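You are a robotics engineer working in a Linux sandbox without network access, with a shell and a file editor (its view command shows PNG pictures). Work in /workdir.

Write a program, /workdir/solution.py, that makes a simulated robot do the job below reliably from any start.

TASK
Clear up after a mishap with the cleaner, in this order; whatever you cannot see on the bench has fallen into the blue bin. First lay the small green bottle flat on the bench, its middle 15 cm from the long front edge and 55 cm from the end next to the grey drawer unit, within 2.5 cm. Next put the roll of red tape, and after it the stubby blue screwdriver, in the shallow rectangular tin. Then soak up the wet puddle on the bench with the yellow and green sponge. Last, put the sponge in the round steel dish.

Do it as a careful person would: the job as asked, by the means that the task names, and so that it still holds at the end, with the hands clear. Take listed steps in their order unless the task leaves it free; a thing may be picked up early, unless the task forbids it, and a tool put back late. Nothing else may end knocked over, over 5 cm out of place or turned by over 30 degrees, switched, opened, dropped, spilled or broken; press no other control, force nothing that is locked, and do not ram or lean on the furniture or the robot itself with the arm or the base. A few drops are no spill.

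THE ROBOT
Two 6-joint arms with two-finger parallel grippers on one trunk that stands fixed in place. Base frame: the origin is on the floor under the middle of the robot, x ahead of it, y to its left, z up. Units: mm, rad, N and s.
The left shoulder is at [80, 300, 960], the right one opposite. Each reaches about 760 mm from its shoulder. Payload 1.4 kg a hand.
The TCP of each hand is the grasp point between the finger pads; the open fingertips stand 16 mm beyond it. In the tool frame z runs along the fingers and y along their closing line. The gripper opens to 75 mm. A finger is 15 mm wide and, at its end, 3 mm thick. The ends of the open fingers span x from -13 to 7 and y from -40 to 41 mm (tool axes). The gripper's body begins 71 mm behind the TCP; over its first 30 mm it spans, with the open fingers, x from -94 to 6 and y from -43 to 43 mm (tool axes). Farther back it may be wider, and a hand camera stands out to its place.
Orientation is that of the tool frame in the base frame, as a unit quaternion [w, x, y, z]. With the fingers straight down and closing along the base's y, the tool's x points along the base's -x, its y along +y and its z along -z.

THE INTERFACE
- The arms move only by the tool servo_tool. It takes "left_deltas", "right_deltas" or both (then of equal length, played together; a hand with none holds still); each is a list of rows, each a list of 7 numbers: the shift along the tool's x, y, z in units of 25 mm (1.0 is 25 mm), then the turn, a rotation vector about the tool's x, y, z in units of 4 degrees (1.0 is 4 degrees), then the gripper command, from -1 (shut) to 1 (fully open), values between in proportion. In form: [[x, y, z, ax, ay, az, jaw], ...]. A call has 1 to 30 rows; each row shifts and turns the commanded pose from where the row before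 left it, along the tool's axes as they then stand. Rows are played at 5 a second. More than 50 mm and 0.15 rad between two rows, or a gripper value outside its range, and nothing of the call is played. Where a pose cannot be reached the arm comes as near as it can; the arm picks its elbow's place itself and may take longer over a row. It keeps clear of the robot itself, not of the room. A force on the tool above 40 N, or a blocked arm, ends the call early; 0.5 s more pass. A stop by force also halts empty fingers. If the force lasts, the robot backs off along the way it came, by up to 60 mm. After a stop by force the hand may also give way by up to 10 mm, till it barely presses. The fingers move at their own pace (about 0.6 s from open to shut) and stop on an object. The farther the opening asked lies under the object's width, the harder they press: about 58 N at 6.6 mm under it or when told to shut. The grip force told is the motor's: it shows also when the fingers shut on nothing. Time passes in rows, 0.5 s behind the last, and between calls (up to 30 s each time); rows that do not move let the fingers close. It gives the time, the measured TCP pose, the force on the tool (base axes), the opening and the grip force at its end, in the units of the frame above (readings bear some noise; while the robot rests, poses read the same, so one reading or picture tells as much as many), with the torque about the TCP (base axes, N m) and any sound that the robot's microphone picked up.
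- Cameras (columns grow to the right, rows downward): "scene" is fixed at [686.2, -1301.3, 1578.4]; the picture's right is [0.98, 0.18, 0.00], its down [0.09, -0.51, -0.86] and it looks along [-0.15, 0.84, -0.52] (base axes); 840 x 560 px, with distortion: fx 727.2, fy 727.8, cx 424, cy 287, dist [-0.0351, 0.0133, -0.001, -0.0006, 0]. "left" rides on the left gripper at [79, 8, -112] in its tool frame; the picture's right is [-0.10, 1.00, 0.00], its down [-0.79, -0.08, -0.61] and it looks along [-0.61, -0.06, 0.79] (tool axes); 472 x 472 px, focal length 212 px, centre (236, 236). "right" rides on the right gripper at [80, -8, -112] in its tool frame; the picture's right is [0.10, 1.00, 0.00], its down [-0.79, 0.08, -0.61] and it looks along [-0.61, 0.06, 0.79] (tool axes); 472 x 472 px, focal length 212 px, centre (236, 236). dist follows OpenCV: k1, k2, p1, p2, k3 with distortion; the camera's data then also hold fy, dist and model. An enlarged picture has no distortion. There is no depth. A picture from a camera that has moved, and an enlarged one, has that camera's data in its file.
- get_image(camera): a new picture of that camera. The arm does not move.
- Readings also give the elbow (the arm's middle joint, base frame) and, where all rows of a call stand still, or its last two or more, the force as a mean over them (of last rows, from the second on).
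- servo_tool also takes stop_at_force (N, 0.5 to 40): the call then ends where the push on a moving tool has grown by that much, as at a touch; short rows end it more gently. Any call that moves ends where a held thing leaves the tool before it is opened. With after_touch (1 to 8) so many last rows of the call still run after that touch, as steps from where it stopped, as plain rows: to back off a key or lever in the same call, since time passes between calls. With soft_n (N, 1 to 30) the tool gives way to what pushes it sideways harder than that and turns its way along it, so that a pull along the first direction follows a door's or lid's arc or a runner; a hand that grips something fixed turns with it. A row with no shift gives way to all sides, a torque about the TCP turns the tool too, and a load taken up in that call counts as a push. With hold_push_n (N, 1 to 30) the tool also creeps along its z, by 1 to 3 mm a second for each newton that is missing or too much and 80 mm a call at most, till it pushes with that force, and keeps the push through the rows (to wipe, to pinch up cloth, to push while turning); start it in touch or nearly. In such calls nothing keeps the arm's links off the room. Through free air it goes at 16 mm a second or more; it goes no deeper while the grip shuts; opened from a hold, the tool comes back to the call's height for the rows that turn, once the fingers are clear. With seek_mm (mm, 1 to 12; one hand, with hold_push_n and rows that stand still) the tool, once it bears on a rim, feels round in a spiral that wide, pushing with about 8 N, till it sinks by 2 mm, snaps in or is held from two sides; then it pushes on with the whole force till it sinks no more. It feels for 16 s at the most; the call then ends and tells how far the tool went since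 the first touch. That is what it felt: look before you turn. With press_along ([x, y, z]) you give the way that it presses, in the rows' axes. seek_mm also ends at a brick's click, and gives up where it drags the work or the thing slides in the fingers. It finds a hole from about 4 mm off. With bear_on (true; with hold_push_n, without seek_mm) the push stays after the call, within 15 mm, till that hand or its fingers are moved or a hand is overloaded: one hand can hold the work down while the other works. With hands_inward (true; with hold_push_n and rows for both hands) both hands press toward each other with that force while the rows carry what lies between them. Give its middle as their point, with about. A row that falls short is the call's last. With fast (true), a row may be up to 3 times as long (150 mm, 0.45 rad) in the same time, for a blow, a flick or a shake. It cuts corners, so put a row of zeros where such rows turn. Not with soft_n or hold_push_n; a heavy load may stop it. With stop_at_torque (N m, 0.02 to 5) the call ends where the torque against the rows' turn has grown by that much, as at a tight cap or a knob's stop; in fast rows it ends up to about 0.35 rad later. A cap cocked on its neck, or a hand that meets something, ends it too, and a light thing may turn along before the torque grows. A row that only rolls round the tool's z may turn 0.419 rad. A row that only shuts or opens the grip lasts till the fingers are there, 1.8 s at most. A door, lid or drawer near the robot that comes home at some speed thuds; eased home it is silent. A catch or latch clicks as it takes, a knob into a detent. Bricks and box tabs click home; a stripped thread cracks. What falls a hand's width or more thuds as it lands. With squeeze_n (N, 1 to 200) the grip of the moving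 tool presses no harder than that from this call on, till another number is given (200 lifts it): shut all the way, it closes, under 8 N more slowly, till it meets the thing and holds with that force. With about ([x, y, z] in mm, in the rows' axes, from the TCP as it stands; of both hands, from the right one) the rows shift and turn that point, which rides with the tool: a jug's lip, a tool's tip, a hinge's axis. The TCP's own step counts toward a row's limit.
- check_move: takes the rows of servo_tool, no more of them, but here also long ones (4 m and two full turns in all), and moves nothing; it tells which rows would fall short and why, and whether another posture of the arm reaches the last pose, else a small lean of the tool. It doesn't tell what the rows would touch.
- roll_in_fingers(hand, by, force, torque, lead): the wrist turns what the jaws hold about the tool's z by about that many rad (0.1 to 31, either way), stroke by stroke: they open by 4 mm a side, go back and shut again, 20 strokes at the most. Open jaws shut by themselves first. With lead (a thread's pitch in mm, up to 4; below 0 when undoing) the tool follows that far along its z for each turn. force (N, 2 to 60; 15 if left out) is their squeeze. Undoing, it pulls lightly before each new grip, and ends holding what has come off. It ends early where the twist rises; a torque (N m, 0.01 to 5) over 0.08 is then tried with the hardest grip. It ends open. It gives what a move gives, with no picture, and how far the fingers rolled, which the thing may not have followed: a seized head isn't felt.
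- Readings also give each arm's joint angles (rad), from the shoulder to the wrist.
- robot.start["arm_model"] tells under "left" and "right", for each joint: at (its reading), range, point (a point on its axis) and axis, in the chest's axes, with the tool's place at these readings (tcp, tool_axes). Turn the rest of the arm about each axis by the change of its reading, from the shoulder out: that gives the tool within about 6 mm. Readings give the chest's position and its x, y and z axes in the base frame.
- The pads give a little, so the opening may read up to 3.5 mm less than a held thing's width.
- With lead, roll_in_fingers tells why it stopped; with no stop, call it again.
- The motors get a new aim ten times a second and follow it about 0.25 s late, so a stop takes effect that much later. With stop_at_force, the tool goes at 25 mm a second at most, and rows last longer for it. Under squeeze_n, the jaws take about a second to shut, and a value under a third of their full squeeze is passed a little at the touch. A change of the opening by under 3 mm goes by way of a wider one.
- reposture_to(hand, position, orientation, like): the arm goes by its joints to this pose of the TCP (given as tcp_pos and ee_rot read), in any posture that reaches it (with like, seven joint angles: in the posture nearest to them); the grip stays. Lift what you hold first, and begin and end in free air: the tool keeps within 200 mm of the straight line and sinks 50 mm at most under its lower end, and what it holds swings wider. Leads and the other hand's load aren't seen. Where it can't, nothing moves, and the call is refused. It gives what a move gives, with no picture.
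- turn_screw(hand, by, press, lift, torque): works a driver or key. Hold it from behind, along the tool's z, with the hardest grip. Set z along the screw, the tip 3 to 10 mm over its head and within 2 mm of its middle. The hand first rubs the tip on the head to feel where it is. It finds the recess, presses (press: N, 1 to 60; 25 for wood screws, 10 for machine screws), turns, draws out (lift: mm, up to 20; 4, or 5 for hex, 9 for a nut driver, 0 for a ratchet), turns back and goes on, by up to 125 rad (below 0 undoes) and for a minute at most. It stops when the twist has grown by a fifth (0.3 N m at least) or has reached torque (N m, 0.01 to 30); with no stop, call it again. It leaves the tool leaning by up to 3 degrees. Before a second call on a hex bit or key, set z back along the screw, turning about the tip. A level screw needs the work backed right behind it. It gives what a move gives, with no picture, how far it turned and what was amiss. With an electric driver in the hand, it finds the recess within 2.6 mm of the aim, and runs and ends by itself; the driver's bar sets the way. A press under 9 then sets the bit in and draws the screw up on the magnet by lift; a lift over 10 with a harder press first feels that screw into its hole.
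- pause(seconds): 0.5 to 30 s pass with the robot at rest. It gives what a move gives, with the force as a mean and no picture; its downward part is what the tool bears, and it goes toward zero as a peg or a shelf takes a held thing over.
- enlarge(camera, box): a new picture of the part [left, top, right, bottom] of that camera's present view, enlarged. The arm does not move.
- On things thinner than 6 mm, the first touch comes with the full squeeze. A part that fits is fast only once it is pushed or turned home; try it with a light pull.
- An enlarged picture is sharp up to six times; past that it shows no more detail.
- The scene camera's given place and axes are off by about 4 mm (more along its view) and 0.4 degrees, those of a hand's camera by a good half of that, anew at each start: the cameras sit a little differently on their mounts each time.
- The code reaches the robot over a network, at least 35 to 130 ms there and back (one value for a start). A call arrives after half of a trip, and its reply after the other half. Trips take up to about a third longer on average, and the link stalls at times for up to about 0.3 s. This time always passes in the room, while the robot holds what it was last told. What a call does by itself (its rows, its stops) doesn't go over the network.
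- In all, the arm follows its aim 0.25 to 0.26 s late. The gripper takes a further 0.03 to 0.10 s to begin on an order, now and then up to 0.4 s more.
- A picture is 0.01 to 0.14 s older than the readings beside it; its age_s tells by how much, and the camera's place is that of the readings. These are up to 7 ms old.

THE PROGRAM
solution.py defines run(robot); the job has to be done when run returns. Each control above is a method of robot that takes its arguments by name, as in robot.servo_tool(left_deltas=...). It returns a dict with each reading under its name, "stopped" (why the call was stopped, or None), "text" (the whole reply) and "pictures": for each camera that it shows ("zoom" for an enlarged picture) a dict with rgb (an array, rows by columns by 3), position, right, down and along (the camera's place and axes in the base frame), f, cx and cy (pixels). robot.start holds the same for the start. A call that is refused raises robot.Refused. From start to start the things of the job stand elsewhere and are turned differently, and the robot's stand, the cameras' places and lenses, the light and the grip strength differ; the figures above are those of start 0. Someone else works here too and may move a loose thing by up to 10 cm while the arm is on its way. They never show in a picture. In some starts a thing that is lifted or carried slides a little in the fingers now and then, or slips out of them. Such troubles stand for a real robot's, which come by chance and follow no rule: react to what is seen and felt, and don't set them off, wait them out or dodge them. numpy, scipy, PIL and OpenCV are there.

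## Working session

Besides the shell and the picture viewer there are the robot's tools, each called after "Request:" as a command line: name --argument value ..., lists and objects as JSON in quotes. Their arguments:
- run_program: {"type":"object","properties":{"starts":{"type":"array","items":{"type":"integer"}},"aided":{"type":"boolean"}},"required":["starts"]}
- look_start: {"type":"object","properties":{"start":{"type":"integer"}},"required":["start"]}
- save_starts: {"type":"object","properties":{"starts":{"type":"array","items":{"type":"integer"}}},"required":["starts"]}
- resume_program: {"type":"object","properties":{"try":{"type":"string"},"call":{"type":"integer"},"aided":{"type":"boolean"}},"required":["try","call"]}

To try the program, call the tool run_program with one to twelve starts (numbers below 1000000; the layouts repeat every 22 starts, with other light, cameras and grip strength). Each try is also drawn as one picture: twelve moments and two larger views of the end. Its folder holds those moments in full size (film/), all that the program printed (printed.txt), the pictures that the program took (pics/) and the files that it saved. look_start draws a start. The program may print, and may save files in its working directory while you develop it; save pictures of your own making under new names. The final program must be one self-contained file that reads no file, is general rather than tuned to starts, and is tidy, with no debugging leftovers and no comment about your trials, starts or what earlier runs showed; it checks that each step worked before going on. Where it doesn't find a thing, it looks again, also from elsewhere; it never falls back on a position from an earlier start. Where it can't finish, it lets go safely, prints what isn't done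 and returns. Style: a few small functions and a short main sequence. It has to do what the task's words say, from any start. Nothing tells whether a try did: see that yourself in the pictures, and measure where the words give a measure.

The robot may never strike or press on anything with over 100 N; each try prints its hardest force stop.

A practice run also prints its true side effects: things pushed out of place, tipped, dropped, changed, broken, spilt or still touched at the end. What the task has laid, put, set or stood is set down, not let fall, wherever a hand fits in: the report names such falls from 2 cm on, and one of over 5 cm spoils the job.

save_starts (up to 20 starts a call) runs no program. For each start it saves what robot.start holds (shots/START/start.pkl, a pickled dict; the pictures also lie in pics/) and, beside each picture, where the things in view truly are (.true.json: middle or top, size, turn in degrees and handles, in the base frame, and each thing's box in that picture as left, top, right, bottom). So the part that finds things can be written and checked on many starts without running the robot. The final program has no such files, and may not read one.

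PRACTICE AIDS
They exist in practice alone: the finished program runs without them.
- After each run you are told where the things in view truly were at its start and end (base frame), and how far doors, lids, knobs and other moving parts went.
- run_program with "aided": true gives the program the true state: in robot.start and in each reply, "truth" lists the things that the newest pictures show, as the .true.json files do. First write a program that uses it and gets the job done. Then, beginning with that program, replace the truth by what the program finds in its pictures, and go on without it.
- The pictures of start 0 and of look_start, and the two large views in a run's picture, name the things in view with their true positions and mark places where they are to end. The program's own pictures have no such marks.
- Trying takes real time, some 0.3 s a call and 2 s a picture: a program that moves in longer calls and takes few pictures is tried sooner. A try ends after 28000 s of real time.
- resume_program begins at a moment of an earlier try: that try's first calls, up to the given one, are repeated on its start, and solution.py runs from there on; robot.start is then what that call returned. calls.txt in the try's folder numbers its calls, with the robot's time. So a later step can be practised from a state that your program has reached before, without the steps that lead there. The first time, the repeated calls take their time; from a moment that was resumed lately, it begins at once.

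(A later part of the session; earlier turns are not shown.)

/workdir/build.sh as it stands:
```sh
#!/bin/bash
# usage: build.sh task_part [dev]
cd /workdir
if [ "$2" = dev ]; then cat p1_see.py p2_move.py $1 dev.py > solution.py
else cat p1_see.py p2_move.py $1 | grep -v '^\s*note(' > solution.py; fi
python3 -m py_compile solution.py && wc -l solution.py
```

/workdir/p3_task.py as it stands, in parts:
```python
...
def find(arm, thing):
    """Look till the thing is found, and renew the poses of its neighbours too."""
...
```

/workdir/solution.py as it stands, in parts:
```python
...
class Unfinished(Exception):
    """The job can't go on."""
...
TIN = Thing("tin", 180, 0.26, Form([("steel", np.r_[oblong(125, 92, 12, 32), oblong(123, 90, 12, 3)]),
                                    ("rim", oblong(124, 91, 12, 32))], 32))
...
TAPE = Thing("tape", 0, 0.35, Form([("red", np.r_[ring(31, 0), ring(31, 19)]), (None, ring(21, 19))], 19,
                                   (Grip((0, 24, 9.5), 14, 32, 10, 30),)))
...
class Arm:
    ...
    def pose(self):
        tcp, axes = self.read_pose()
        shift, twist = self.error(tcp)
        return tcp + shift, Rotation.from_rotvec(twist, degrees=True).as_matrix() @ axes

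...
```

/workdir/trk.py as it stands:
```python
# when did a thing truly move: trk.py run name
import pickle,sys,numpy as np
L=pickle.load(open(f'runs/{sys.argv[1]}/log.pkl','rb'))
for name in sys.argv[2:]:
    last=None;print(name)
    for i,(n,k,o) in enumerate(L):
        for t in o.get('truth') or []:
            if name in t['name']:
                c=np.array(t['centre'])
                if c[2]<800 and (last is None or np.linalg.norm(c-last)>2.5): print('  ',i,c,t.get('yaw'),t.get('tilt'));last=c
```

View /workdir/v/show.png

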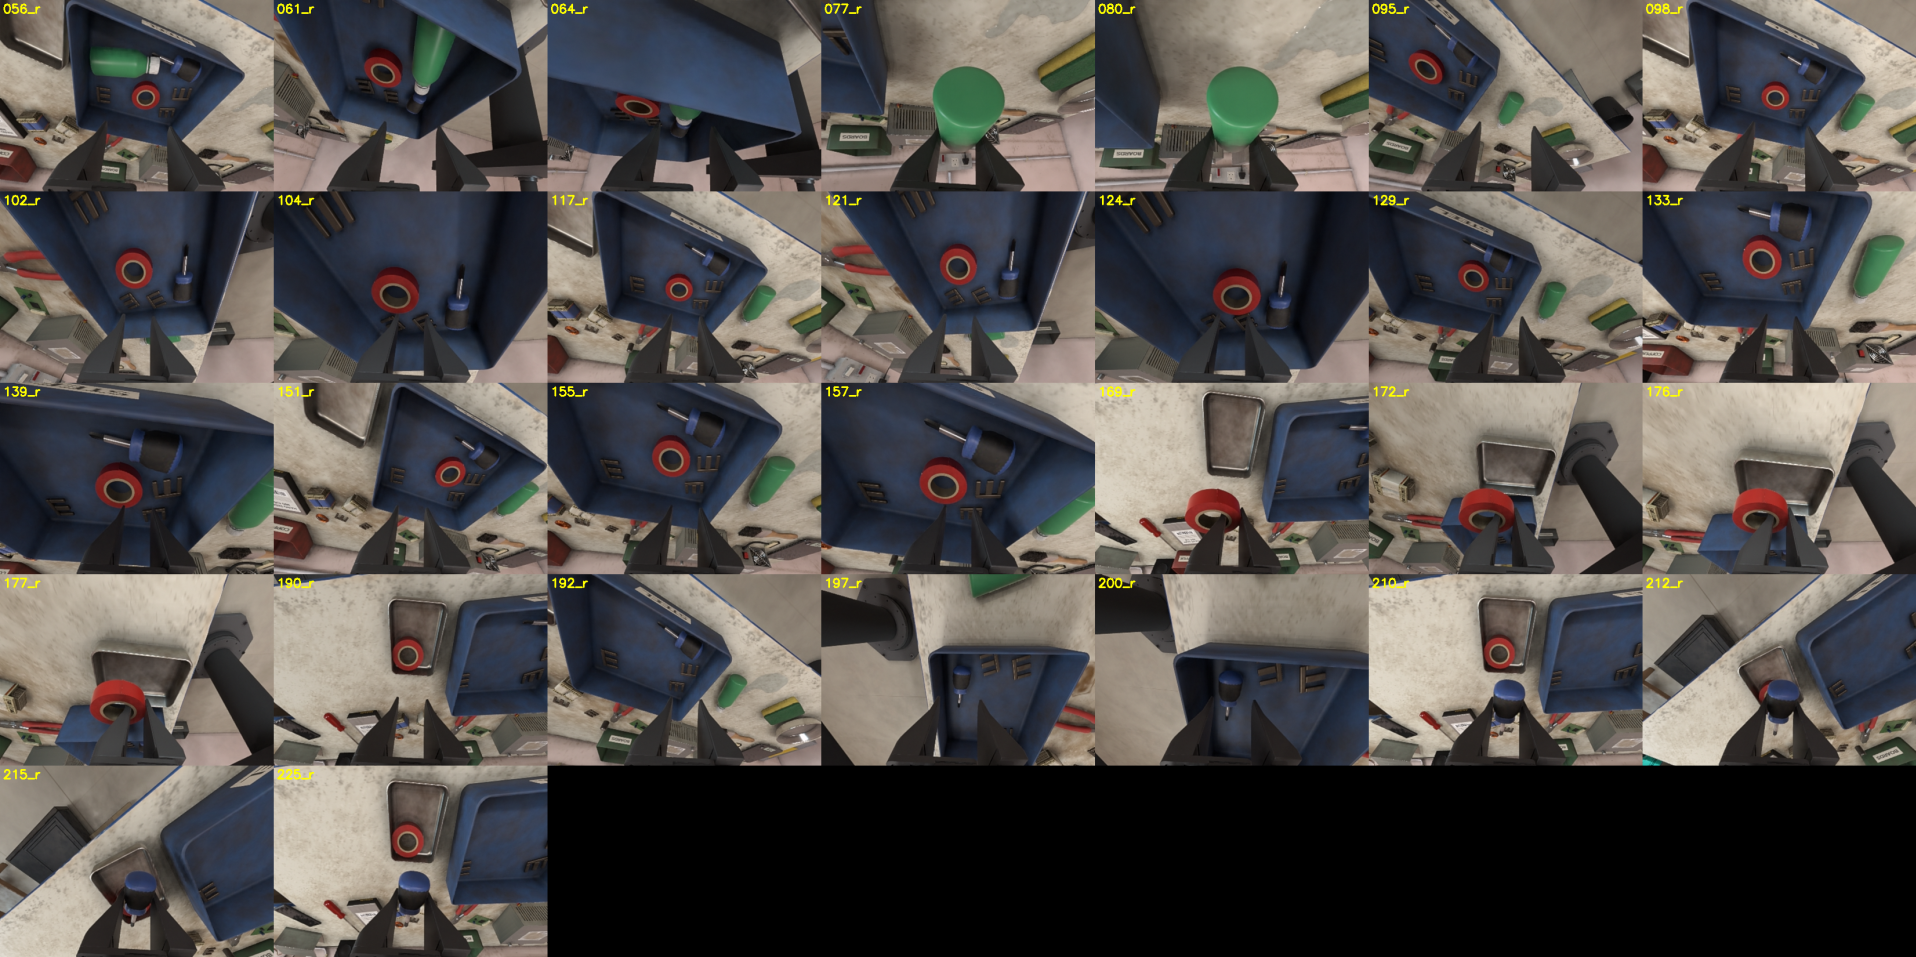

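```bash
cd /workdir && cat dev_sponge.py; echo ----; echo ---; cat truepose.py | head -60; echo; cat drop.py | head -60
```

```text
def snap(arm):
    r=arm.robot;P=r.start['pictures']['scene'];q=(arm.pose()[0]-P['position'])@np.array([P['right'],P['down'],P['along']]).T
    u,v=q[:2]/q[2]*P['f']+[P['cx'],P['cy']];r.get_image(camera=arm.side);r.enlarge(camera='scene',box=[int(u-60),int(v-50),int(u+60),int(v+30)])
_jaws=Arm.set_jaws
def jaws(arm,o,**k):
    if o==0: snap(arm)
    _jaws(arm,o,**k)
    if o==0: snap(arm)
Arm.set_jaws=jaws
def lay_bottle(*a): raise Unfinished('test over')
----
---
from tools import *
from scipy.optimize import least_squares
from scipy.ndimage import map_coordinates
def pose(r,h):
    q=r[h+'_ee_rot']; return np.array(r[h+'_tcp_pos'],float),Rot.from_quat([q[1],q[2],q[3],q[0]])
def moved(c,tcp,x):
    R=Rot.from_rotvec(np.radians(x[3:]))
    d=dict(c); d['position']=tcp+x[:3]+R.apply(c['position']-tcp)
    for k in ('right','down','along'): d[k]=R.apply(c[k])
    return d
def handmask(h):
    m=np.zeros((472,472),np.uint8)
    P=np.array([[186,195],[176,195],[68,305],[130,400],[130,472],[340,472],[340,380],[392,305],[298,203],[284,203],[284,298],[186,298]])
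    if h=='left': P[:,0]=472-P[:,0]
    cv2.fillPoly(m,[P],1); return m
def fit(c,tcp,h,curves):
    lab=cv2.GaussianBlur(cv2.cvtColor(c['rgb'],cv2.COLOR_RGB2LAB).astype(np.float32),(0,0),0.8)
    lab[...,0]=np.log(lab[...,0]+20)*60
    hm=handmask(h)
    P=np.concatenate([(k[1:]+k[:-1])/2 for k in curves]);D=np.concatenate([k[1:]-k[:-1] for k in curves]);D/=np.linalg.norm(D,axis=1)[:,None]
    gx=cv2.Sobel(lab,cv2.CV_32F,1,0)/8;gy=cv2.Sobel(lab,cv2.CV_32F,0,1)/8
    def uvn(x):
        d=moved(c,tcp,x);u=proj(d,P);t=proj(d,P+D)-u;t/=np.linalg.norm(t,axis=1)[:,None]+1e-9
        z=(P-d['position'])@d['along']
        ok=(z>30)&(u.min(1)>4)&(u.max(1)<468)
        ui=np.clip(u,0,471).astype(int);ok&=hm[ui[:,1],ui[:,0]]==0
        return u,np.c_[-t[:,1],t[:,0]],ok
    def score(x):
        u,n,ok=uvn(x);ui=np.clip(u,0,471).astype(int)
        g=np.linalg.norm(gx[ui[:,1],ui[:,0]]*n[:,:1]+gy[ui[:,1],ui[:,0]]*n[:,1:],axis=1)
        return (np.minimum(g,12)*ok).sum()-0.5*((x[:3]/3)**2).sum()
    rng=np.random.default_rng(0);best=None
    X=rng.normal(size=(500,6))*[3,3,3,2.5,2.5,2.5];S=np.array([score(x) for x in X])
    for x in X[np.argsort(-S)[:8]]:
        for w in (10,7,5,3,2,2):
            u,n,ok=uvn(x);s=np.arange(-w,w+.1,.25)
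            q=u[ok,None]+n[ok,None]*s[:,None]-.5
            g=np.sqrt(sum((map_coordinates(gx[...,k],[q[...,1],q[...,0]],order=1)*n[ok,:1]+map_coordinates(gy[...,k],[q[...,1],q[...,0]],order=1)*n[ok,1:])**2 for k in range(3)))
            j=(g*np.exp(-.5*(s/w)**2)).argmax(1);tg=u[ok]+n[ok]*s[j,None];wt=np.minimum(g.max(1),10)/10
            f=lambda x:np.r_[wt*((proj(moved(c,tcp,x),P[ok])-tg)*n[ok]).sum(1),x[:3]/12,x[3:]/10]
            r=least_squares(f,x,loss='cauchy',f_scale=max(w/4,.7),max_nfev=6);x=r.x
        sc=score(x)
        if best is None or sc>best[0]: best=(sc,x,np.sqrt(np.diag(np.linalg.inv(r.jac.T@r.jac))))
    return best
def model2(T):
    out=[]
    for t in T:
        n=t['name']; c=t.get('centre')
        if n=='steel bin':
            out.append(rect(c[0],c[1],844,239,199,t['yaw'],12,120))
            x,y=c[0]-140,c[1]+760
            out.append(np.linspace([x,y-1400,760],[x,y,760],150)); out.append(np.linspace([x,y,760],[x+600,y,760],60))
        if n=='cleaner tin': out.append(rect(c[0],c[1],791.5,124,91,t['yaw'],12))
        if n=='screw dish': out.append(circ(c[0],c[1],801.5,74,60))
        if n=='insulating tape': out+= [circ(c[0],c[1],t['foot_top_z'][1],31,30),circ(c[0],c[1],t['foot_top_z'][1],19,20)]
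        if n=='sponge':
            k=np.array(t['corners'])[:,:2];e=max([k[1]-k[0],k[2]-k[1]],key=np.linalg.norm);out.append(rect(c[0],c[1],791,90,60,np.degrees(np.arctan2(e[1],e[0])),8,40))
    return out
if __name__=='__main__':
    import sys


# ======== practice only: let held things fall once, to exercise the recovery code
_getattr=Rec.__getattr__;DROP={}
def _ga(s,n):
    f=_getattr(s,n)
    if n!='servo_tool': return f
    def g(**k):
        h='left' if 'left_deltas' in k else 'right';rows=k[h+'_deltas'];last=[o for _,_,o in s.log if h+'_opening' in o][-1];w=last[h+'_opening']
        if not DROP:
            rng=np.random.default_rng(int(abs(s.start['pictures']['scene']['position'][0])*100))
            for name in rng.permutation(['sponge','bottle','tape','driver'])[:3]: DROP[name]=[2 if name=='sponge' else 1,rng.uniform(.3,.9)]
        if rows[0][6]==-1 and np.abs(np.array(rows)[:,:3]).sum()>.5 and w>8:
            name='sponge' if h=='left' else 'tape' if w<24 else 'driver' if w<38 else 'bottle'
            if name in DROP:
                DROP[name][0]-=1
                if DROP[name][0]==-1:
                    m=max(1,int(len(rows)*DROP[name][1]));f(**{h+'_deltas':rows[:m]})
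                    f(**{h+'_deltas':[[0]*6+[min((w+22)/37.5-1,1)]]*4});o=dict(f(**{h+'_deltas':[[0]*6+[-1]]}));print('DROPPED',name,np.round(o[h+'_tcp_pos']))
                    o['stopped']='practice drop';return o
        return f(**k)
    return g
Rec.__getattr__=_ga
```

```bash
cd /workdir && cat > dev_driver.py <<'EOF'


# ======== practice only: survey, then just the screwdriver
def park_sponge(*a): pass
def lay_bottle(*a): pass
def tin_tape(arm):
    TAPE.pose = TIN.pose[0], 0
    find(arm, TAPE)
def soak_up(*a): raise Unfinished('test over')
EOF
./build.sh p3_task.py dev && cat dev_driver.py >> solution.py && python3 -m py_compile solution.py && sed -n 120,135p runs/025_start306/calls.txt
```

```text
1167 solution.py
120 228.0 s servo_tool
121 228.9 s servo_tool
122 230.4 s servo_tool
123 231.3 s servo_tool
124 233.1 s servo_tool
125 234.8 s servo_tool
126 236.7 s servo_tool
127 237.9 s servo_tool
128 239.9 s servo_tool
129 244.1 s servo_tool
130 244.2 s get_image
131 249.2 s servo_tool
132 252.8 s servo_tool
133 252.9 s get_image
134 255.4 s servo_tool
135 256.4 s servo_tool
```

Request:
resume_program --try "025_start306" --call 130 --aided true

```text
start 306: the program ran to its end; ended at 501 s after 133 calls; force stops 0; side effects: steel bin was pushed out of place; picture: runs/026_start306/film.png
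truly, at the start (base frame, mm): cleaner bottle middle [434.0, -179.0, 786.0], turned -166.0 degrees; wide bench top top [550.0, -70.0, 760.0], turned -90.0 degrees; insulating tape middle [491.0, -118.0, 773.0], turned -90.0 degrees; cleaner tin middle [408.0, -447.0, 776.0], turned -29.0 degrees; stubby screwdriver middle [410.0, -90.0, 780.0], turned -90.0 degrees; sponge middle [588.0, 97.0, 776.0]; screw dish middle [517.0, 444.0, 781.0], turned -7.0 degrees; core offcut middle [525.0, -211.0, 767.0], turned 8.0 degrees; bottle cap middle [421.0, -129.0, 786.0], turned -166.0 degrees; steel bin middle [470.0, -130.0, 802.0], turned -90.0 degrees; copper coil middle [652.0, -310.0, 778.0], turned -125.0 degrees; choke core middle [656.0, -297.0, 778.0], turned -125.0 degrees; dust brush middle [650.0, 280.0, 768.0], turned -86.0 degrees; copper coil middle [666.0, -289.0, 778.0], turned -125.0 degrees; core offcut middle [464.0, -40.0, 767.0], turned 109.0 degrees; copper coil middle [665.0, -379.0, 778.0], turned -70.0 degrees
truly, at the end (base frame, mm): cleaner bottle middle [475.0, 80.0, 782.0], turned 93.0 degrees; insulating tape middle [379.0, -426.0, 773.0], turned 73.0 degrees; cleaner tin middle [403.0, -443.0, 776.0], turned -32.0 degrees; stubby screwdriver middle [416.0, -445.0, 784.0], turned 109.0 degrees; sponge middle [483.0, 281.0, 776.0]; screw dish middle [517.0, 444.0, 781.0], turned -7.0 degrees; choke core middle [665.0, -392.0, 778.0], turned -70.0 degrees; copper coil middle [665.0, -379.0, 778.0], turned -70.0 degrees; copper coil middle [673.0, -402.0, 778.0], turned -70.0 degrees; copper coil middle [652.0, -310.0, 778.0], turned -125.0 degrees; choke core middle [656.0, -297.0, 778.0], turned -125.0 degrees; steel yoke middle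 [694.0, -381.0, 778.0], turned -70.0 degrees; scrap scale tare button middle [654.0, 460.0, 779.0], slid to -0.0 (shut 0.0, open 2.0); copper coil middle [666.0, -289.0, 778.0], turned -125.0 degrees; steel yoke middle [681.0, -315.0, 778.0], turned -125.0 degrees; hard disk middle [700.0, -505.0, 773.0], turned -84.0 degrees
truly, parts that move: scrap scale tare button slides from 0 (shut) to 2 (open) mm: -0 at the start, -0 to -0 on the way, -0 at the end; supply rocker switch turns from -11 (shut) to 11 (open) degrees: -11 at the start, -11 to -11 on the way, -11 at the end
Trying again, because something is under the right hand.
Trying again, because something is under the right hand.
Trying again, because something is under the right hand.
Trying again, because something is under the right hand.
Trying again, because the right arm was stopped: stopped in row 12 (right hand): the arm was blocked (hand on something outside); the commanded pose is now the measured one.
solution.py:301: RuntimeWarning: invalid value encountered in divide
  weights.append((inner / max(inner.sum(), 1) - outer / outer.sum()).astype(np.float32) / 2)
Stopped, because test over. Not done: soak up the puddle, put the sponge in the dish, check the bottle.
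```

```bash
cd /workdir && export OMP_NUM_THREADS=1 OPENBLAS_NUM_THREADS=1 && cut -c1-190 runs/026_start306/dev.txt && python3 trk.py 026_start306 "steel bin" screwdriver offcut | head -40
```

```text
  1 move r [ 382. -112.  996.] [30.  5. -9.] d [-3.  0.  6.] F [4. 4. 3.] o 75.1 sp 2
  3 move r [ 438. -300.  988.] [  0.  -1. -10.] d [ 2. -0. -2.] F [-4. -0. -2.] o 75.1 sp -0
  5 move r [ 378. -495.  989.] [-32.  -5.  -8.] d [ 0.  3. -1.] F [ 0. -0.  1.] o 75.1 sp 1
  7 move l [388. 111. 992.] [-30.  -6.  -9.] d [ 4. -2.  2.] F [-4.  1. -0.] o 74.8 sp 0
  9 move l [434. 303. 990.] [ -1.   0. -10.] d [-1.  3. -0.] F [-9. -0. -3.] o 74.8 sp 1
 11 move l [374. 497. 990.] [33.  5. -8.] d [-4. -2.  0.] F [-3. -3. -3.] o 74.8 sp 1
 12 spot blue bin 0.66  [ 471. -130.] 90 err [1. 0.] 0 z802 tilt 0  FOUND form 0 rival 0.37
 12 spot tin 0.39  [ 410. -442.] 150 err [2. 0.] 0 z776 tilt 0  FOUND form 0 rival 0.32
 12 spot dish 0.39  [518. 446.] 0 err [1. 2.] 0 z781 tilt 0  FOUND form 0 rival 0.07
 12 spot sponge 0.89  [484. 282.] 164 err [1. 1.] -1 z776 tilt None  FOUND form 0 rival 0.45
 12 puddle (1071, array([409.9, 163.9, 760. ]), array([92, 88,  0])) goal (array([481.6,  82.1, 760. ]), np.float64(0.25)) true [480.  80. 802.]
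 13 move r [ 409. -444.  941.] [-23.  -3.  -7.] d [-1. -2.  1.] F [ 1. -1.  3.] o 75.1 sp 30
 14 look r [-0.5  0.5  3.  -1.   1.5  1.1] 1222 120
 14 spot tape 0.80  [ 392. -417.] 0 err [3. 0.] 0 z773 tilt 0  FOUND form 0 rival 0.00
 14 spot tin 0.41  [ 410. -441.] 150 err [2. 1.] 0 z776 tilt 0  FOUND form 0 rival 0.27
 15 move r [ 471. -136.  939.] [23.  3. -8.] d [ 0. -6. -1.] F [-11.  -5.  -4.] o 75.1 sp 6
 16 look r [ 0.3 -3.3  3.3 -1.9  0.3  0.8] 749 120
 16 spot screwdriver 0.45  [399. -59.] 270 err [0. 1.] 6 z780 tilt 22  FOUND form 0 rival 0.31
 16 spot blue bin 0.61  [ 470. -129.] 90 err [0. 1.] 0 z802 tilt 0  FOUND form 0 rival 0.34
 16 spot bottle 0.12 LOW [ 376. -218.] 305 err [ -99. -293.] -58 z782 tilt 90  MISSED form 0 rival 0.11
 16 PLAN screwdriver 44.9 (2, 0, 16.5) 180 25 [399. -59. 764. 270.  21.] [ 432. -469.  764.  140.  -12.] loc [-33.  13.] 350
 17 jaws r [ 473. -136.  938.] [23.  3. -8.] d [0. 0. 0.] F [-2. -1. -1.] o 47.2 sp 5
 18 move r [404. -62. 904.] [85. 27. 18.] d [2. 2. 4.] F [ 1. -1.  0.] o 47.2 sp 0
 19 look r [ 2.7 -5.1  0.6 -2.  -0.7  0.8] 165 120
 19 confirm screwdriver 0.44  [399. -57.] 271 err [0. 3.] 8 z780 tilt 22  seen 1.00
 20 move r [415. -61. 825.] [86. 25. 20.] d [-1.  2. -1.] F [-4. -2.  0.] o 47.2 sp 18
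 21 trim r [417. -62. 825.] [87. 25. 20.] d [ 1.  1. -1.] F [10.  4. -1.] o 47.2 sp 18
 22 look r [ 2.7 -5.   0.9 -2.  -0.7  0.9] 0 0
 22 confirm screwdriver 0.36 LOW [399. -59.] 274 err [0. 2.] 11 z780 tilt 22  seen 1.00
 23 move r [409. -64. 812.] [89. 24. 22.] d [-1. -2.  4.] F [2. 0. 2.] o 47.2 sp 22
 24 trim r [408. -62. 806.] [90. 24. 22.] d [-2. -0. -3.] F [-6. -3.  1.] o 47.2 sp 24
 25 trim r [414. -62. 810.] [89. 24. 21.] d [4. 1. 2.] F [-6. -2. -0.] o 47.2 sp 22
 26 trim r [407. -62. 807.] [89. 24. 22.] d [-3.  0. -2.] F [ 1. -0.  0.] o 47.2 sp 24
 27 trim r [414. -62. 811.] [89. 24. 21.] d [4. 1. 3.] F [ 3.  1. -1.] o 47.2 sp 23
 28 move r [407. -61. 798.] [90. 26. 21.] d [ 5.  2. 11.] F [ 3. -1.  6.] o 46.9 sp 37
 28 PRINT Trying again, because something is under the right hand.
 30 move r [402. -62. 816.] [90. 24. 22.] d [ -5.  -1. -17.] F [ 6.  1. -3.] o 47.0 sp 23
 31 move r [405. -62. 900.] [91. 27. 18.] d [-2. -1.  0.] F [4. 3. 0.] o 47.0 sp 1
 32 move r [400. -61. 941.] [36.  4. -6.] d [ 1. -3.  1.] F [3. 1. 1.] o 47.0 sp 13
 33 look r [ 1.3 -4.6  2.7 -1.9 -0.1  1.1] 609 120
 33 spot screwdriver 0.37 LOW [397. -60.] 266 err [0. 0.] 2 z780 tilt 22  FOUND form 0 rival 0.28
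 33 spot blue bin 0.39  [ 469. -131.] 90 err [ 1. -2.] 0 z802 tilt 0  FOUND form 0 rival 0.31
 33 spot bottle 0.16 LOW [563. -32.] 182 err [  88. -107.] 178 z782 tilt 90  MISSED form 0 rival 0.00
 33 PLAN screwdriver 51.8 (2, 0, 16.5) 180 20 [397. -60. 764. 266.  21.] [ 432. -469.  764.  140.   -6.] loc [-33.  13.] 350
 34 jaws r [398. -59. 942.] [36.  5. -5.] d [0. 0. 0.] F [3. 1. 1.] o 47.0 sp 13
 35 move r [398. -63. 899.] [82. 23. 16.] d [-1.  2. -1.] F [-1.  1.  2.] o 47.0 sp 2
 36 look r [ 2.4 -3.8  0.7 -1.8 -0.6  1.3] 184 120
 36 confirm screwdriver 0.44  [398. -59.] 269 err [1. 1.] 5 z780 tilt 22  seen 1.00
 37 move r [410. -63. 829.] [85. 21. 20.] d [-2.  1.  2.] F [-3. -0.  1.] o 47.0 sp 13
 38 trim r [412. -64. 827.] [85. 21. 20.] d [ 0. -0. -0.] F [-8. -4.  0.] o 47.0 sp 15
 39 look r [ 2.4 -3.6  1.1 -1.7 -0.6  1.4] 0 0
 39 confirm screwdriver 0.34 LOW [396. -57.] 276 err [-1.  3.] 12 z780 tilt 22  seen 1.00
 40 move r [402. -63. 809.] [92. 18. 22.] d [-2. -0. -1.] F [-9. -4.  1.] o 47.0 sp 13
 41 move r [403. -61. 805.] [92. 19. 21.] d [ 8.  2. 17.] F [-3. -2.  7.] o 46.7 sp 25
 41 PRINT Trying again, because something is under the right hand.
 43 move r [401. -62. 820.] [92. 18. 22.] d [ -2.  -1. -20.] F [ 6.  2. -3.] o 46.7 sp 12
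 44 move r [404. -60. 901.] [93. 23. 16.] d [-0.  1.  1.] F [ 7.  5. -0.] o 46.7 sp 1
 45 move r [349.   3. 942.] [36.  4. -6.] d [-1. -3.  2.] F [3. 3. 1.] o 46.7 sp 11
 46 look r [ 2.  -4.9  2.2 -1.9 -0.5  1.1] 534 120
 46 spot screwdriver 0.23 LOW [398. -62.] 270 err [ 2. -1.] 6 z780 tilt 22  FOUND form 0 rival 0.22
 46 spot blue bin 0.39  [ 467. -131.] 90 err [ 0. -2.] -1 z802 tilt 0  FOUND form 0 rival 0.33
 46 spot bottle 0.12 LOW [ 373. -134.] 276 err [-102. -209.] -86 z782 tilt 90  MISSED form 0 rival 0.10
 46 PLAN screwdriver 41.4 (2, 0, 16.5) 180 25 [398. -62. 764. 270.  21.] [ 432. -469.  764.  140.  -12.] loc [-33.  13.] 350
 47 jaws r [347.   4. 943.] [36.  5. -6.] d [0. 0. 0.] F [1. 2. 1.] o 46.7 sp 11
 48 move r [399. -66. 899.] [86. 26. 18.] d [-0.  1. -1.] F [-2. -0. -0.] o 46.7 sp 2
 49 look r [ 2.3 -3.4 -0.1 -1.8 -0.6  1.3] 158 120
 49 confirm screwdriver 0.43  [397. -58.] 272 err [1. 3.] 8 z780 tilt 22  seen 1.00
 50 move r [417. -62. 824.] [87. 25. 20.] d [-1.  2. -1.] F [-9. -3.  1.] o 46.7 sp 17
 51 look r [ 2.3 -3.2  0.1 -1.7 -0.6  1.4] 0 0
 51 confirm screwdriver 0.33 LOW [396. -56.] 277 err [0. 5.] 13 z780 tilt 22  seen 1.00
 52 move r [412. -62. 808.] [92. 23. 23.] d [ 0. -1.  1.] F [4. 2. 0.] o 46.7 sp 16
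 53 move r [409. -62. 798.] [92. 24. 22.] d [ 6.  0. 13.] F [ 5. -0.  7.] o 46.8 sp 25
 53 PRINT Trying again, because something is under the right hand.
 55 move r [405. -62. 819.] [92. 23. 23.] d [ -4.  -0. -13.] F [ 5.  2. -2.] o 47.2 sp 13
 56 move r [407. -63. 897.] [94. 27. 18.] d [-2. -1. -3.] F [ 2.  2. -1.] o 47.2 sp 2
 57 move r [ 444. -122.  943.] [36.  5. -6.] d [0. 1. 3.] F [-3.  0. -0.] o 47.2 sp 7
 58 look r [-0.4 -1.7  2.5 -2.   0.1  1.3] 680 120
 58 spot screwdriver 0.42  [398. -60.] 265 err [2. 0.] 4 z780 tilt 22  FOUND form 0 rival 0.29
 58 spot blue bin 0.61  [ 469. -128.] 92 err [2. 0.] 0 z802 tilt 0  FOUND form 0 rival 0.34
 58 spot bottle 0.13 LOW [614. -61.] 40 err [ 139. -136.] 37 z782 tilt 90  MISSED form 0 rival 0.09
 58 PLAN screwdriver 44.8 (2, 0, 16.5) 180 20 [398. -60. 764. 265.  21.] [ 432. -469.  764.  140.   -6.] loc [-33.  13.] 350
 59 jaws r [ 442. -121.  945.] [36.  5. -6.] d [0. 0. 0.] F [3. 3. 1.] o 47.2 sp 8
 60 move r [400. -64. 898.] [82. 23. 17.] d [ 0.  1. -2.] F [-3. -2.  0.] o 47.2 sp 1
 61 look r [ 3.1 -4.8  1.3 -2.  -0.7  0.9] 147 120
 61 confirm screwdriver 0.42  [396. -58.] 268 err [-0.  2.] 8 z780 tilt 22  seen 1.00
 62 move r [413. -62. 828.] [85. 21. 20.] d [-0.  1.  2.] F [-3. -2.  1.] o 47.2 sp 13
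 63 look r [ 3.2 -4.6  1.6 -1.9 -0.7  1. ] 0 0
 63 confirm screwdriver 0.41  [395. -56.] 272 err [-1.  5.] 11 z780 tilt 22  seen 1.00
 64 move r [406. -60. 808.] [88. 20. 21.] d [-1.  1. -0.] F [-2. -2.  2.] o 47.2 sp 20
 65 move r [407. -58. 804.] [89. 21. 19.] d [ 9.  4. 17.] F [ 6. -1. 10.] o 46.5 sp 32
 65 PRINT Trying again, because something is under the right hand.
 67 move r [401. -59. 821.] [88. 20. 21.] d [ -6.  -2. -18.] F [-4. -2.  0.] o 47.0 sp 15
 68 move r [408. -60. 900.] [89. 23. 15.] d [ 1. -3.  0.] F [9. 4. 1.] o 47.0 sp 2
 69 move r [396. -57. 941.] [37.  4. -6.] d [1. 1. 1.] F [4. 2. 1.] o 47.0 sp 13
 70 look r [ 1.4 -4.5  2.5 -1.9 -0.2  1.1] 567 120
 70 spot screwdriver 0.37 LOW [396. -59.] 264 err [-0.  0.] 2 z780 tilt 22  FOUND form 0 rival 0.24
 70 spot blue bin 0.37  [ 468. -130.] 90 err [ 1. -2.] -1 z802 tilt 0  FOUND form 0 rival 0.31
 70 spot bottle 0.16 LOW [557. -27.] 182 err [  82. -102.] 178 z782 tilt 90  MISSED form 0 rival 0.14
 70 PLAN screwdriver 56.6 (2, 0, 16.5) 180 20 [396. -59. 764. 264.  -9.] [ 432. -469.  764.  140.   -6.] loc [-33.  13.] 350
 71 jaws r [394. -55. 941.] [37.  5. -5.] d [0. 0. 0.] F [4. 3. 2.] o 47.0 sp 13
 72 move r [393. -64. 898.] [ 84.  18. -10.] d [-1. -0. -2.] F [ 5.  3. -0.] o 47.0 sp 104
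 73 look r [ 2.2 -5.6  1.6 -2.2 -0.3  0.6] 201 120
 73 confirm screwdriver 0.44  [398. -57.] 264 err [2. 2.] 2 z780 tilt 22  seen 1.00
 74 move r [391. -62. 867.] [ 84.  19. -12.] d [ 6. -1. 37.] F [-1. -4. 22.] o 47.0 sp 136
 75 look r [ 3.  -6.1  3.3 -2.  -0.4  0.4] 89 120
 75 confirm screwdriver 0.48  [397. -57.] 264 err [2. 2.] 2 z780 tilt 22  seen 1.00
 76 move r [445.  -8. 862.] [ 88.  32. -24.] d [57. 53. 52.] F [-4. -4. 25.] o 46.7 sp 148
 77 PRINT Trying again, because the right arm was stopped: stopped in row 12 (right hand): the arm was blocked (hand on something outside); the commanded pose is now the measured one.
 79 move r [450.  -8. 891.] [ 88.  33. -25.] d [-4. -5. -9.] F [ 2.  2. -2.] o 47.0 sp 148
 80 move r [394. -57. 940.] [37.  6. -7.] d [-3.  1.  0.] F [-3. -1. -1.] o 47.0 sp 28
 81 look r [ 0.1 -3.1  2.9 -1.9 -0.2  1.2] 700 120
 81 spot screwdriver 0.27 LOW [435.  28.] 275 err [-24.  27.] 20 z780 tilt 22  MISSED form 1 rival 0.20
 82 move r [430.  21. 942.] [ 41.  10. -11.] d [ 1. -1.  2.] F [-10.  -9.  -4.] o 47.0 sp 2
 83 look r [ 0.5 -4.9  1.8 -2.  -0.4  0.8] 709 120
 83 spot screwdriver 0.33 LOW [461.   4.] 264 err [2. 3.] 8 z780 tilt 22  MISSED form 0 rival 0.29
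 84 move r [ 468. -130.  940.] [23.  3. -6.] d [-0.  0. -0.] F [6. 3. 1.] o 47.0 sp -5
 85 look r [-0.6 -1.3  2.5 -1.9  0.3  1.3] 1099 120
 85 spot screwdriver 0.36 LOW [464.   6.] 255 err [5. 5.] 0 z780 tilt 22  MISSED form 0 rival 0.25
 86 move r [454.  -2. 943.] [ 37.   9. -12.] d [3. 3. 3.] F [-8. -7. -3.] o 47.0 sp -2
 87 look r [-0.3 -4.3  1.7 -2.  -0.2  0.8] 695 120
 87 spot screwdriver 0.36 LOW [461.   3.] 258 err [2. 2.] 4 z780 tilt 22  MISSED form 0 rival 0.27
 88 move r [ 479. -559.  949.] [-32.  -9. -12.] d [3. 1. 9.] F [-12.   8.  -4.] o 47.0 sp -7
 89 look r [ 0.2  5.2  0.9 -0.5  1.8  1.2] 1222 120
 89 spot screwdriver 0.27 LOW [ 560. -774.] 146 err [ 101. -775.] -110 z780 tilt 22  MISSED form 1 rival 0.27
 90 move r [ 418. -634.  943.] [-43.  -9. -10.] d [2. 3. 3.] F [-9.  8. -4.] o 47.0 sp -5
 91 look r [ 1.8  6.3  0.3 -0.1  1.8  1.1] 1097 120
 91 spot screwdriver 0.27 LOW [ 664. -788.] 152 err [ 205. -789.] -103 z780 tilt 22  MISSED form 0 rival 0.24
 92 move r [ 546. -390.  938.] [-10.  -2. -14.] d [ 3. -5. -2.] F [-8.  2. -2.] o 47.0 sp -1
 93 look r [-1.4  1.4  1.8 -1.3  1.5  0.7] 1198 120
 93 spot screwdriver 0.28 LOW [ 657. -398.] 362 err [ 198. -400.] 107 z780 tilt 22  MISSED form 0 rival 0.22
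 94 move r [ 542. -381.  934.] [ -9.  -3. -13.] d [-2. -2. -6.] F [ 2. -1.  1.] o 47.0 sp 1
 95 look r [-1.7  1.   1.4 -1.3  1.5  0.7] 1228 120
 95 spot screwdriver 0.27 LOW [ 654. -383.] 350 err [ 195. -385.] 95 z780 tilt 22  MISSED form 0 rival 0.27
 96 move r [ 543. -199.  945.] [ 12.   3. -14.] d [ 3. -1.  5.] F [-15.  -5.  -5.] o 47.0 sp -7
 97 look r [-1.9 -2.6  2.  -1.8  0.7  0.8] 743 120
 97 spot screwdriver 0.26 LOW [ 572. -162.] 197 err [ 113. -164.] -58 z780 tilt 22  MISSED form 1 rival 0.20
 98 move r [ 534. -172.  938.] [ 15.   4. -14.] d [ 1.  0. -2.] F [9. 3. 3.] o 47.0 sp -0
 99 look r [-1.3 -2.3  1.6 -1.9  0.6  0.8] 774 120
 99 spot screwdriver 0.21 LOW [ 690. -181.] 188 err [ 231. -183.] -66 z780 tilt 22  MISSED form 1 rival 0.19
100 move r [466. -29. 944.] [ 34.   8. -13.] d [-1. -3.  4.] F [4. 2. 2.] o 47.0 sp 3
101 look r [-0.5 -4.   1.7 -2.1 -0.2  0.7] 715 120
101 spot screwdriver 0.41  [461.   4.] 257 err [2. 3.] 2 z780 tilt 22  FOUND form 0 rival 0.25
101 spot blue bin 0.53  [525. -73.] 85 err [1. 0.] 0 z802 tilt 0  FOUND form 0 rival 0.28
101 spot bottle 0.14 LOW [666.  34.] 37 err [191. -46.] 34 z782 tilt 90  MISSED form 0 rival 0.13
101 PLAN screwdriver 54.9 (2, 0, 16.5) 180 30 [461.   4. 764. 257.  24.] [ 432. -469.  764.  140.  -12.] loc [-33.  13.] 350
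102 jaws r [465. -29. 944.] [ 34.   8. -13.] d [0. 0. 0.] F [1. 1. 1.] o 47.0 sp 3
103 move r [461.   1. 893.] [71. 36. 12.] d [-1.  3. -7.] F [7. 2. 1.] o 47.0 sp 0
104 look r [ 0.7 -3.9 -1.8 -2.1 -0.4  1. ] 174 120
104 confirm screwdriver 0.45  [461.   9.] 262 err [2. 8.] 7 z780 tilt 22  seen 0.89
105 move r [484.  -0. 828.] [78. 37. 13.] d [1. 2. 2.] F [4. 2. 2.] o 47.0 sp 0
106 trim r [484.  -2. 826.] [78. 37. 13.] d [ 1. -1.  0.] F [1. 1. 1.] o 47.0 sp -0
107 look r [ 0.8 -3.5 -1.8 -2.1 -0.4  1. ] 0 0
107 confirm screwdriver 0.39 LOW [461.  11.] 269 err [ 2. 10.] 14 z780 tilt 22  seen 1.00
108 move r [478.   2. 810.] [85. 36. 15.] d [1. 0. 0.] F [-10.  -4.   1.] o 47.0 sp 1
109 move r [464.   4. 796.] [84. 35. 18.] d [-3.  2.  8.] F [-8. -4.  2.] o 47.1 sp 1
110 trim r [466.   3. 795.] [84. 35. 18.] d [-2.  1.  6.] F [-10.  -3.   5.] o 47.3 sp -0
111 jaws r [466.   5. 790.] [84. 35. 18.] d [0. 0. 0.] F [-2. -0.  4.] o 34.4 sp -1
112 move r [468.  -0. 812.] [85. 35. 17.] d [  2.  -5. -13.] F [14.  6. -3.] o 34.4 sp 4
113 move r [468.   3. 899.] [86. 38. 13.] d [ 2. -2. -1.] F [-5. -1. -2.] o 34.6 sp 1
114 move r [ 464. -455.  942.] [-20.  -2.  -7.] d [9. 4. 2.] F [-8.  2. -3.] o 34.6 sp -0
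115 look r [-0.1  2.8  2.5 -0.9  1.5  1.4] 1207 120
115 spot tin 0.26  [ 410. -441.] 150 err [2. 1.] 0 z776 tilt 0  FOUND form 0 rival 0.20
115 PLACE screwdriver 13.9 (2, 0, 16.5) 180 30  [ 432. -469.  764.  140.  -12.] loc [-33.  13.] 350
116 move r [ 427. -462.  902.] [-37. -27. -14.] d [-2.  3.  2.] F [ 7. -2. -1.] o 34.6 sp 119
117 look r [-1.1  2.9  1.9 -0.9  1.7  0.7] 808 120
118 move r [ 429. -467.  845.] [-37. -28. -16.] d [ 0. -3. -2.] F [-1.  1.  2.] o 34.6 sp 141
119 trim r [ 429. -464.  846.] [-37. -27. -16.] d [ 1.  1. -1.] F [ 2. -2. -2.] o 34.6 sp 141
120 look r [-1.   3.5  1.8 -1.   1.6  0.6] 508 120
120 confirm tin 0.28  [ 410. -441.] 150 err [2. 1.] 0 z776 tilt 0  seen 0.50
121 move r [ 428. -453.  833.] [-36. -28. -17.] d [ 2. -1.  2.] F [-1. -1.  2.] o 34.6 sp 129
122 trim r [ 425. -452.  830.] [-37. -28. -16.] d [-1.  0. -1.] F [ 1. -1.  0.] o 34.6 sp 129
123 move r [ 425. -452.  813.] [-37. -28. -16.] d [-1. -0. -0.] F [-0.  1.  1.] o 34.6 sp 124
124 move r [ 431. -465.  812.] [-37. -28. -16.] d [1. 4. 4.] F [-4.  2.  3.] o 34.6 sp 130
125 trim r [ 435. -469.  811.] [-37. -28. -17.] d [ 6. -1.  4.] F [-2.  3.  4.] o 34.6 sp 131
126 trim r [ 435. -470.  810.] [-37. -28. -17.] d [ 5. -1.  3.] F [1. 2. 5.] o 34.2 sp 131
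127 move r [ 435. -473.  790.] [-37. -29. -18.] d [ 5. -4.  6.] F [1. 2. 8.] o 33.5 sp 125
128 jaws r [ 433. -473.  787.] [-37. -29. -17.] d [0. 0. 0.] F [0. 1. 6.] o 47.3 sp 125
129 move r [ 421. -470.  809.] [-36. -27. -14.] d [-12.   3. -14.] F [ 5.  0. -4.] o 47.9 sp 131
130 move r [ 433. -471.  901.] [-37. -29. -17.] d [0. 2. 1.] F [-2. -1. -2.] o 47.9 sp 137
131 move r [ 431. -470.  939.] [-24.  -4.  -8.] d [-1. -1. -1.] F [-6.  4. -2.] o 47.9 sp 26
132 look r [-0.   3.3  2.7 -0.9  1.5  1.3] 1226 120
132 spot screwdriver 0.30 LOW [ 427. -480.] 112 err [  3. -12.] 3 z784 tilt 119  FOUND form 1 rival 0.23
132 spot tin 0.39  [ 406. -443.] 148 err [3. 0.] 0 z776 tilt 0  FOUND form 0 rival 0.26
132 spot tape 0.73  [ 382. -426.] 0 err [3. 0.] 0 z773 tilt 0  FOUND form 0 rival 0.00
133 move r [ 414. -429.  979.] [-20.  -2.  -7.] d [ 1. -1. -1.] F [ 2. -2. -1.] o 47.9 sp 3
133 PRINT Stopped, because test over. Not done: soak up the puddle, put the sponge in the dish, check the bottle.
133 cpu 84 MB 419
steel bin
screwdriver
   0 [396. -84. 780.] -97.0 22
   44 [393. -85. 780.] -96.0 22
   76 [453. -22. 780.] -105.0 22
   88 [ 733. -620.  772.] 5.0 0
   97 [453. -22. 780.] -105.0 22
   109 [443. -20. 782.] -111.0 48
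   111 [446. -20. 781.] -119.0 67
   115 [ 733. -620.  772.] 5.0 0
   123 [ 410. -425.  798.] 115.0 98
   123 [ 733. -620.  772.] 5.0 0
   124 [ 417. -437.  797.] 115.0 98
   124 [ 733. -620.  772.] 5.0 0
   125 [ 421. -441.  797.] 116.0 98
   125 [ 733. -620.  772.] 5.0 0
   126 [ 421. -442.  796.] 116.0 99
   126 [ 733. -620.  772.] 5.0 0
   127 [ 422. -445.  794.] 114.0 120
   127 [ 733. -620.  772.] 5.0 0
   128 [ 426. -442.  782.] 110.0 136
   128 [ 733. -620.  772.] 5.0 0
   129 [ 417. -444.  784.] 109.0 120
   129 [ 733. -620.  772.] 5.0 0
   130 [ 416. -445.  784.] 109.0 119
   130 [ 733. -620.  772.] 5.0 0
   131 [ 416. -445.  784.] 109.0 119
offcut
   0 [464. -39. 767.] 108.0 0
   0 [524. -46. 767.] -72.0 0
   0 [ 525. -211.  767.] 8.0 0
   1 [464. -39. 767.] 108.0 0
   1 [524. -46. 767.] -72.0 0
   1 [ 525. -211.  767.] 8.0 0
   2 [464. -39. 767.] 108.0 0
   2 [524. -46. 767.] -72.0 0
   2 [ 525. -211.  767.] 8.0 0
   16 [464. -39. 767.] 108.0 0
   16 [524. -46. 767.] -72.0 0
   17 [ 525. -211.  767.] 8.0 0Exception ignored on flushing sys.stdout:
BrokenPipeError: [Errno 32] Broken pipe
```

```bash
cd /workdir && export OMP_NUM_THREADS=1 OPENBLAS_NUM_THREADS=1 && cat t35.py; grep -l "left the tool\|not in the hand" runs/*/printed.txt | wc -l; ls -d runs/* | wc -l; for f in runs/*/printed.txt; do n=$(grep -c "Trying again" $f); if [ $n -ge 1 ]; then echo "$f $n: $(grep -o 'left the tool\|DROPPED [a-z]*\|not in the hand\|under the [a-z]*\|[a-z]* is not where\|drawn nearer\|blocked\|Stopped.*' $f | tr '\n' ',' | cut -c1-200)"; fi; done
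```

```text
from off import *
for run in sys.argv[1:]:
    L=pickle.load(open(f'runs/{run}/log.pkl','rb'))
    for i,(n,k,o) in enumerate(L):
        if o.get('stopped') and 'left the tool' in str(o['stopped']):
            print(run,o['text'][:0],o['stopped'][:40])
            for j in range(i-3,i+2):
                n,k,o=L[j]
                if n!='servo_tool':continue
                h='left' if 'left_deltas' in k else 'right';T=truth(o.get('truth') or []);p=np.array(o[h+'_tcp_pos'])
                c=sorted([(np.linalg.norm(T[t][0]-p),t.name,T[t][0].round(),T[t][1],T[t][2]) for t in (BOTTLE,TAPE,DRIVER,SPONGE) if t in T],key=first)[:1]
                print('  ',j,'t',o['clock'],len(k[h+'_deltas']),p.round(),'o',o[h+'_opening'],'f',o[h+'_finger_force'],c[0][1:] if c else '')
13
115
runs/011_start1/printed.txt 1: under the right,Stopped, because the bench stays wet. Not done: soak up the puddle, put the sponge in the dish, check the bottle.,
runs/011_start16/printed.txt 2: screwdriver is not where,under the right,Stopped, because the bench stays wet. Not done: soak up the puddle, put the sponge in the dish, check the bottle.,
runs/012_start22/printed.txt 10: under the left,under the left,under the left,under the left,under the left,under the left,under the left,under the left,under the left,under the left,Stopped, because the sponge could not be put in it
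runs/013_start0/printed.txt 1: under the right,
runs/013_start22/printed.txt 3: under the left,screwdriver is not where,under the right,
runs/013_start7/printed.txt 2: bottle is not where,screwdriver is not where,
runs/014_start38/printed.txt 10: tin is not where,tin is not where,tin is not where,tin is not where,tin is not where,tin is not where,tin is not where,tin is not where,tin is not where,tin is not where,Stopped, because the screwdriv
runs/014_start44/printed.txt 3: drawn nearer,drawn nearer,drawn nearer,
runs/014_start49/printed.txt 1: tape is not where,
runs/014_start66/printed.txt 2: drawn nearer,drawn nearer,
runs/015_start50/printed.txt 10: bottle is not where,bottle is not where,bottle is not where,bottle is not where,bottle is not where,bottle is not where,bottle is not where,bottle is not where,bottle is not where,bottle is not where,
runs/015_start56/printed.txt 1: tape is not where,
runs/015_start88/printed.txt 2: drawn nearer,under the right,
runs/016_start1/printed.txt 1: under the right,
runs/016_start2/printed.txt 2: under the right,under the right,
runs/017_start21/printed.txt 3: tin is not where,tin is not where,tin is not where,
runs/017_start29/printed.txt 1: under the right,
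runs/017_start55/printed.txt 1: under the left,
runs/018_start23/printed.txt 6: DROPPED sponge,DROPPED tape,left the tool,under the right,sponge is not where,sponge is not where,Stopped, because the bench stays wet. Not done: soak up the puddle, put the sponge in the dish, check 
runs/018_start25/printed.txt 2: DROPPED sponge,DROPPED bottle,
runs/018_start26/printed.txt 2: DROPPED tape,DROPPED driver,
runs/018_start28/printed.txt 3: DROPPED sponge,bottle is not where,DROPPED driver,
runs/018_start30/printed.txt 1: DROPPED bottle,Stopped, because the bottle is nowhere to be seen. Not done: lay the bottle flat, put the tape in the tin, put the screwdriver in the tin, soak up the puddle, put the sponge in the dish
runs/018_start32/printed.txt 4: DROPPED sponge,DROPPED tape,left the tool,not in the hand,Stopped, because the sponge is nowhere to be seen. Not done: soak up the puddle, put the sponge in the dish, check the bottle.,
runs/018_start34/printed.txt 5: DROPPED sponge,left the tool,DROPPED bottle,left the tool,under the right,
runs/019_start23/printed.txt 4: DROPPED sponge,DROPPED tape,DROPPED driver,screwdriver is not where,
runs/019_start32/printed.txt 5: DROPPED sponge,DROPPED bottle,DROPPED tape,left the tool,screwdriver is not where,
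runs/019_start37/printed.txt 4: DROPPED sponge,DROPPED tape,DROPPED driver,tin is not where,
runs/019_start39/printed.txt 4: DROPPED sponge,DROPPED bottle,DROPPED driver,under the right,
runs/019_start40/printed.txt 3: DROPPED sponge,DROPPED bottle,DROPPED driver,
runs/019_start42/printed.txt 3: DROPPED sponge,DROPPED bottle,DROPPED driver,
runs/019_start43/printed.txt 3: DROPPED bottle,DROPPED tape,DROPPED driver,
runs/020_start110/printed.txt 6: drawn nearer,not in the hand,drawn nearer,under the left,under the right,under the right,
runs/020_start112/printed.txt 1: left the tool,
runs/020_start113/printed.txt 1: screwdriver is not where,
runs/021_start110/printed.txt 2: drawn nearer,not in the hand,
runs/021_start116/printed.txt 1: screwdriver is not where,
runs/021_start2/printed.txt 1: under the right,
runs/021_start55/printed.txt 1: under the right,
runs/022_start227/printed.txt 1: tape is not where,
runs/022_start229/printed.txt 2: under the right,under the right,
runs/022_start230/printed.txt 2: under the right,under the right,
runs/022_start231/printed.txt 1: left the tool,Stopped, because the screwdriver is nowhere to be seen. Not done: put the screwdriver in the tin, soak up the puddle, put the sponge in the dish, check the bottle.,
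runs/022_start232/printed.txt 1: under the right,
runs/022_start233/printed.txt 1: under the right,
runs/023_start231/printed.txt 3: screwdriver is not where,screwdriver is not where,screwdriver is not where,
runs/024_start110/printed.txt 4: drawn nearer,not in the hand,not in the hand,left the tool,
runs/024_start229/printed.txt 2: screwdriver is not where,under the right,
runs/024_start232/printed.txt 2: left the tool,tape is not where,
runs/024_start233/printed.txt 1: under the right,
runs/025_start300/printed.txt 4: under the right,tape is not where,under the right,under the right,
runs/025_start301/printed.txt 1: left the tool,
runs/025_start303/printed.txt 1: under the right,
runs/025_start305/printed.txt 1: screwdriver is not where,
runs/025_start306/printed.txt 7: left the tool,under the right,under the right,under the right,under the right,under the right,under the right,
runs/026_start306/printed.txt 5: under the right,under the right,under the right,under the right,blocked,Stopped, because test over. Not done: soak up the puddle, put the sponge in the dish, check the bottle.,
```

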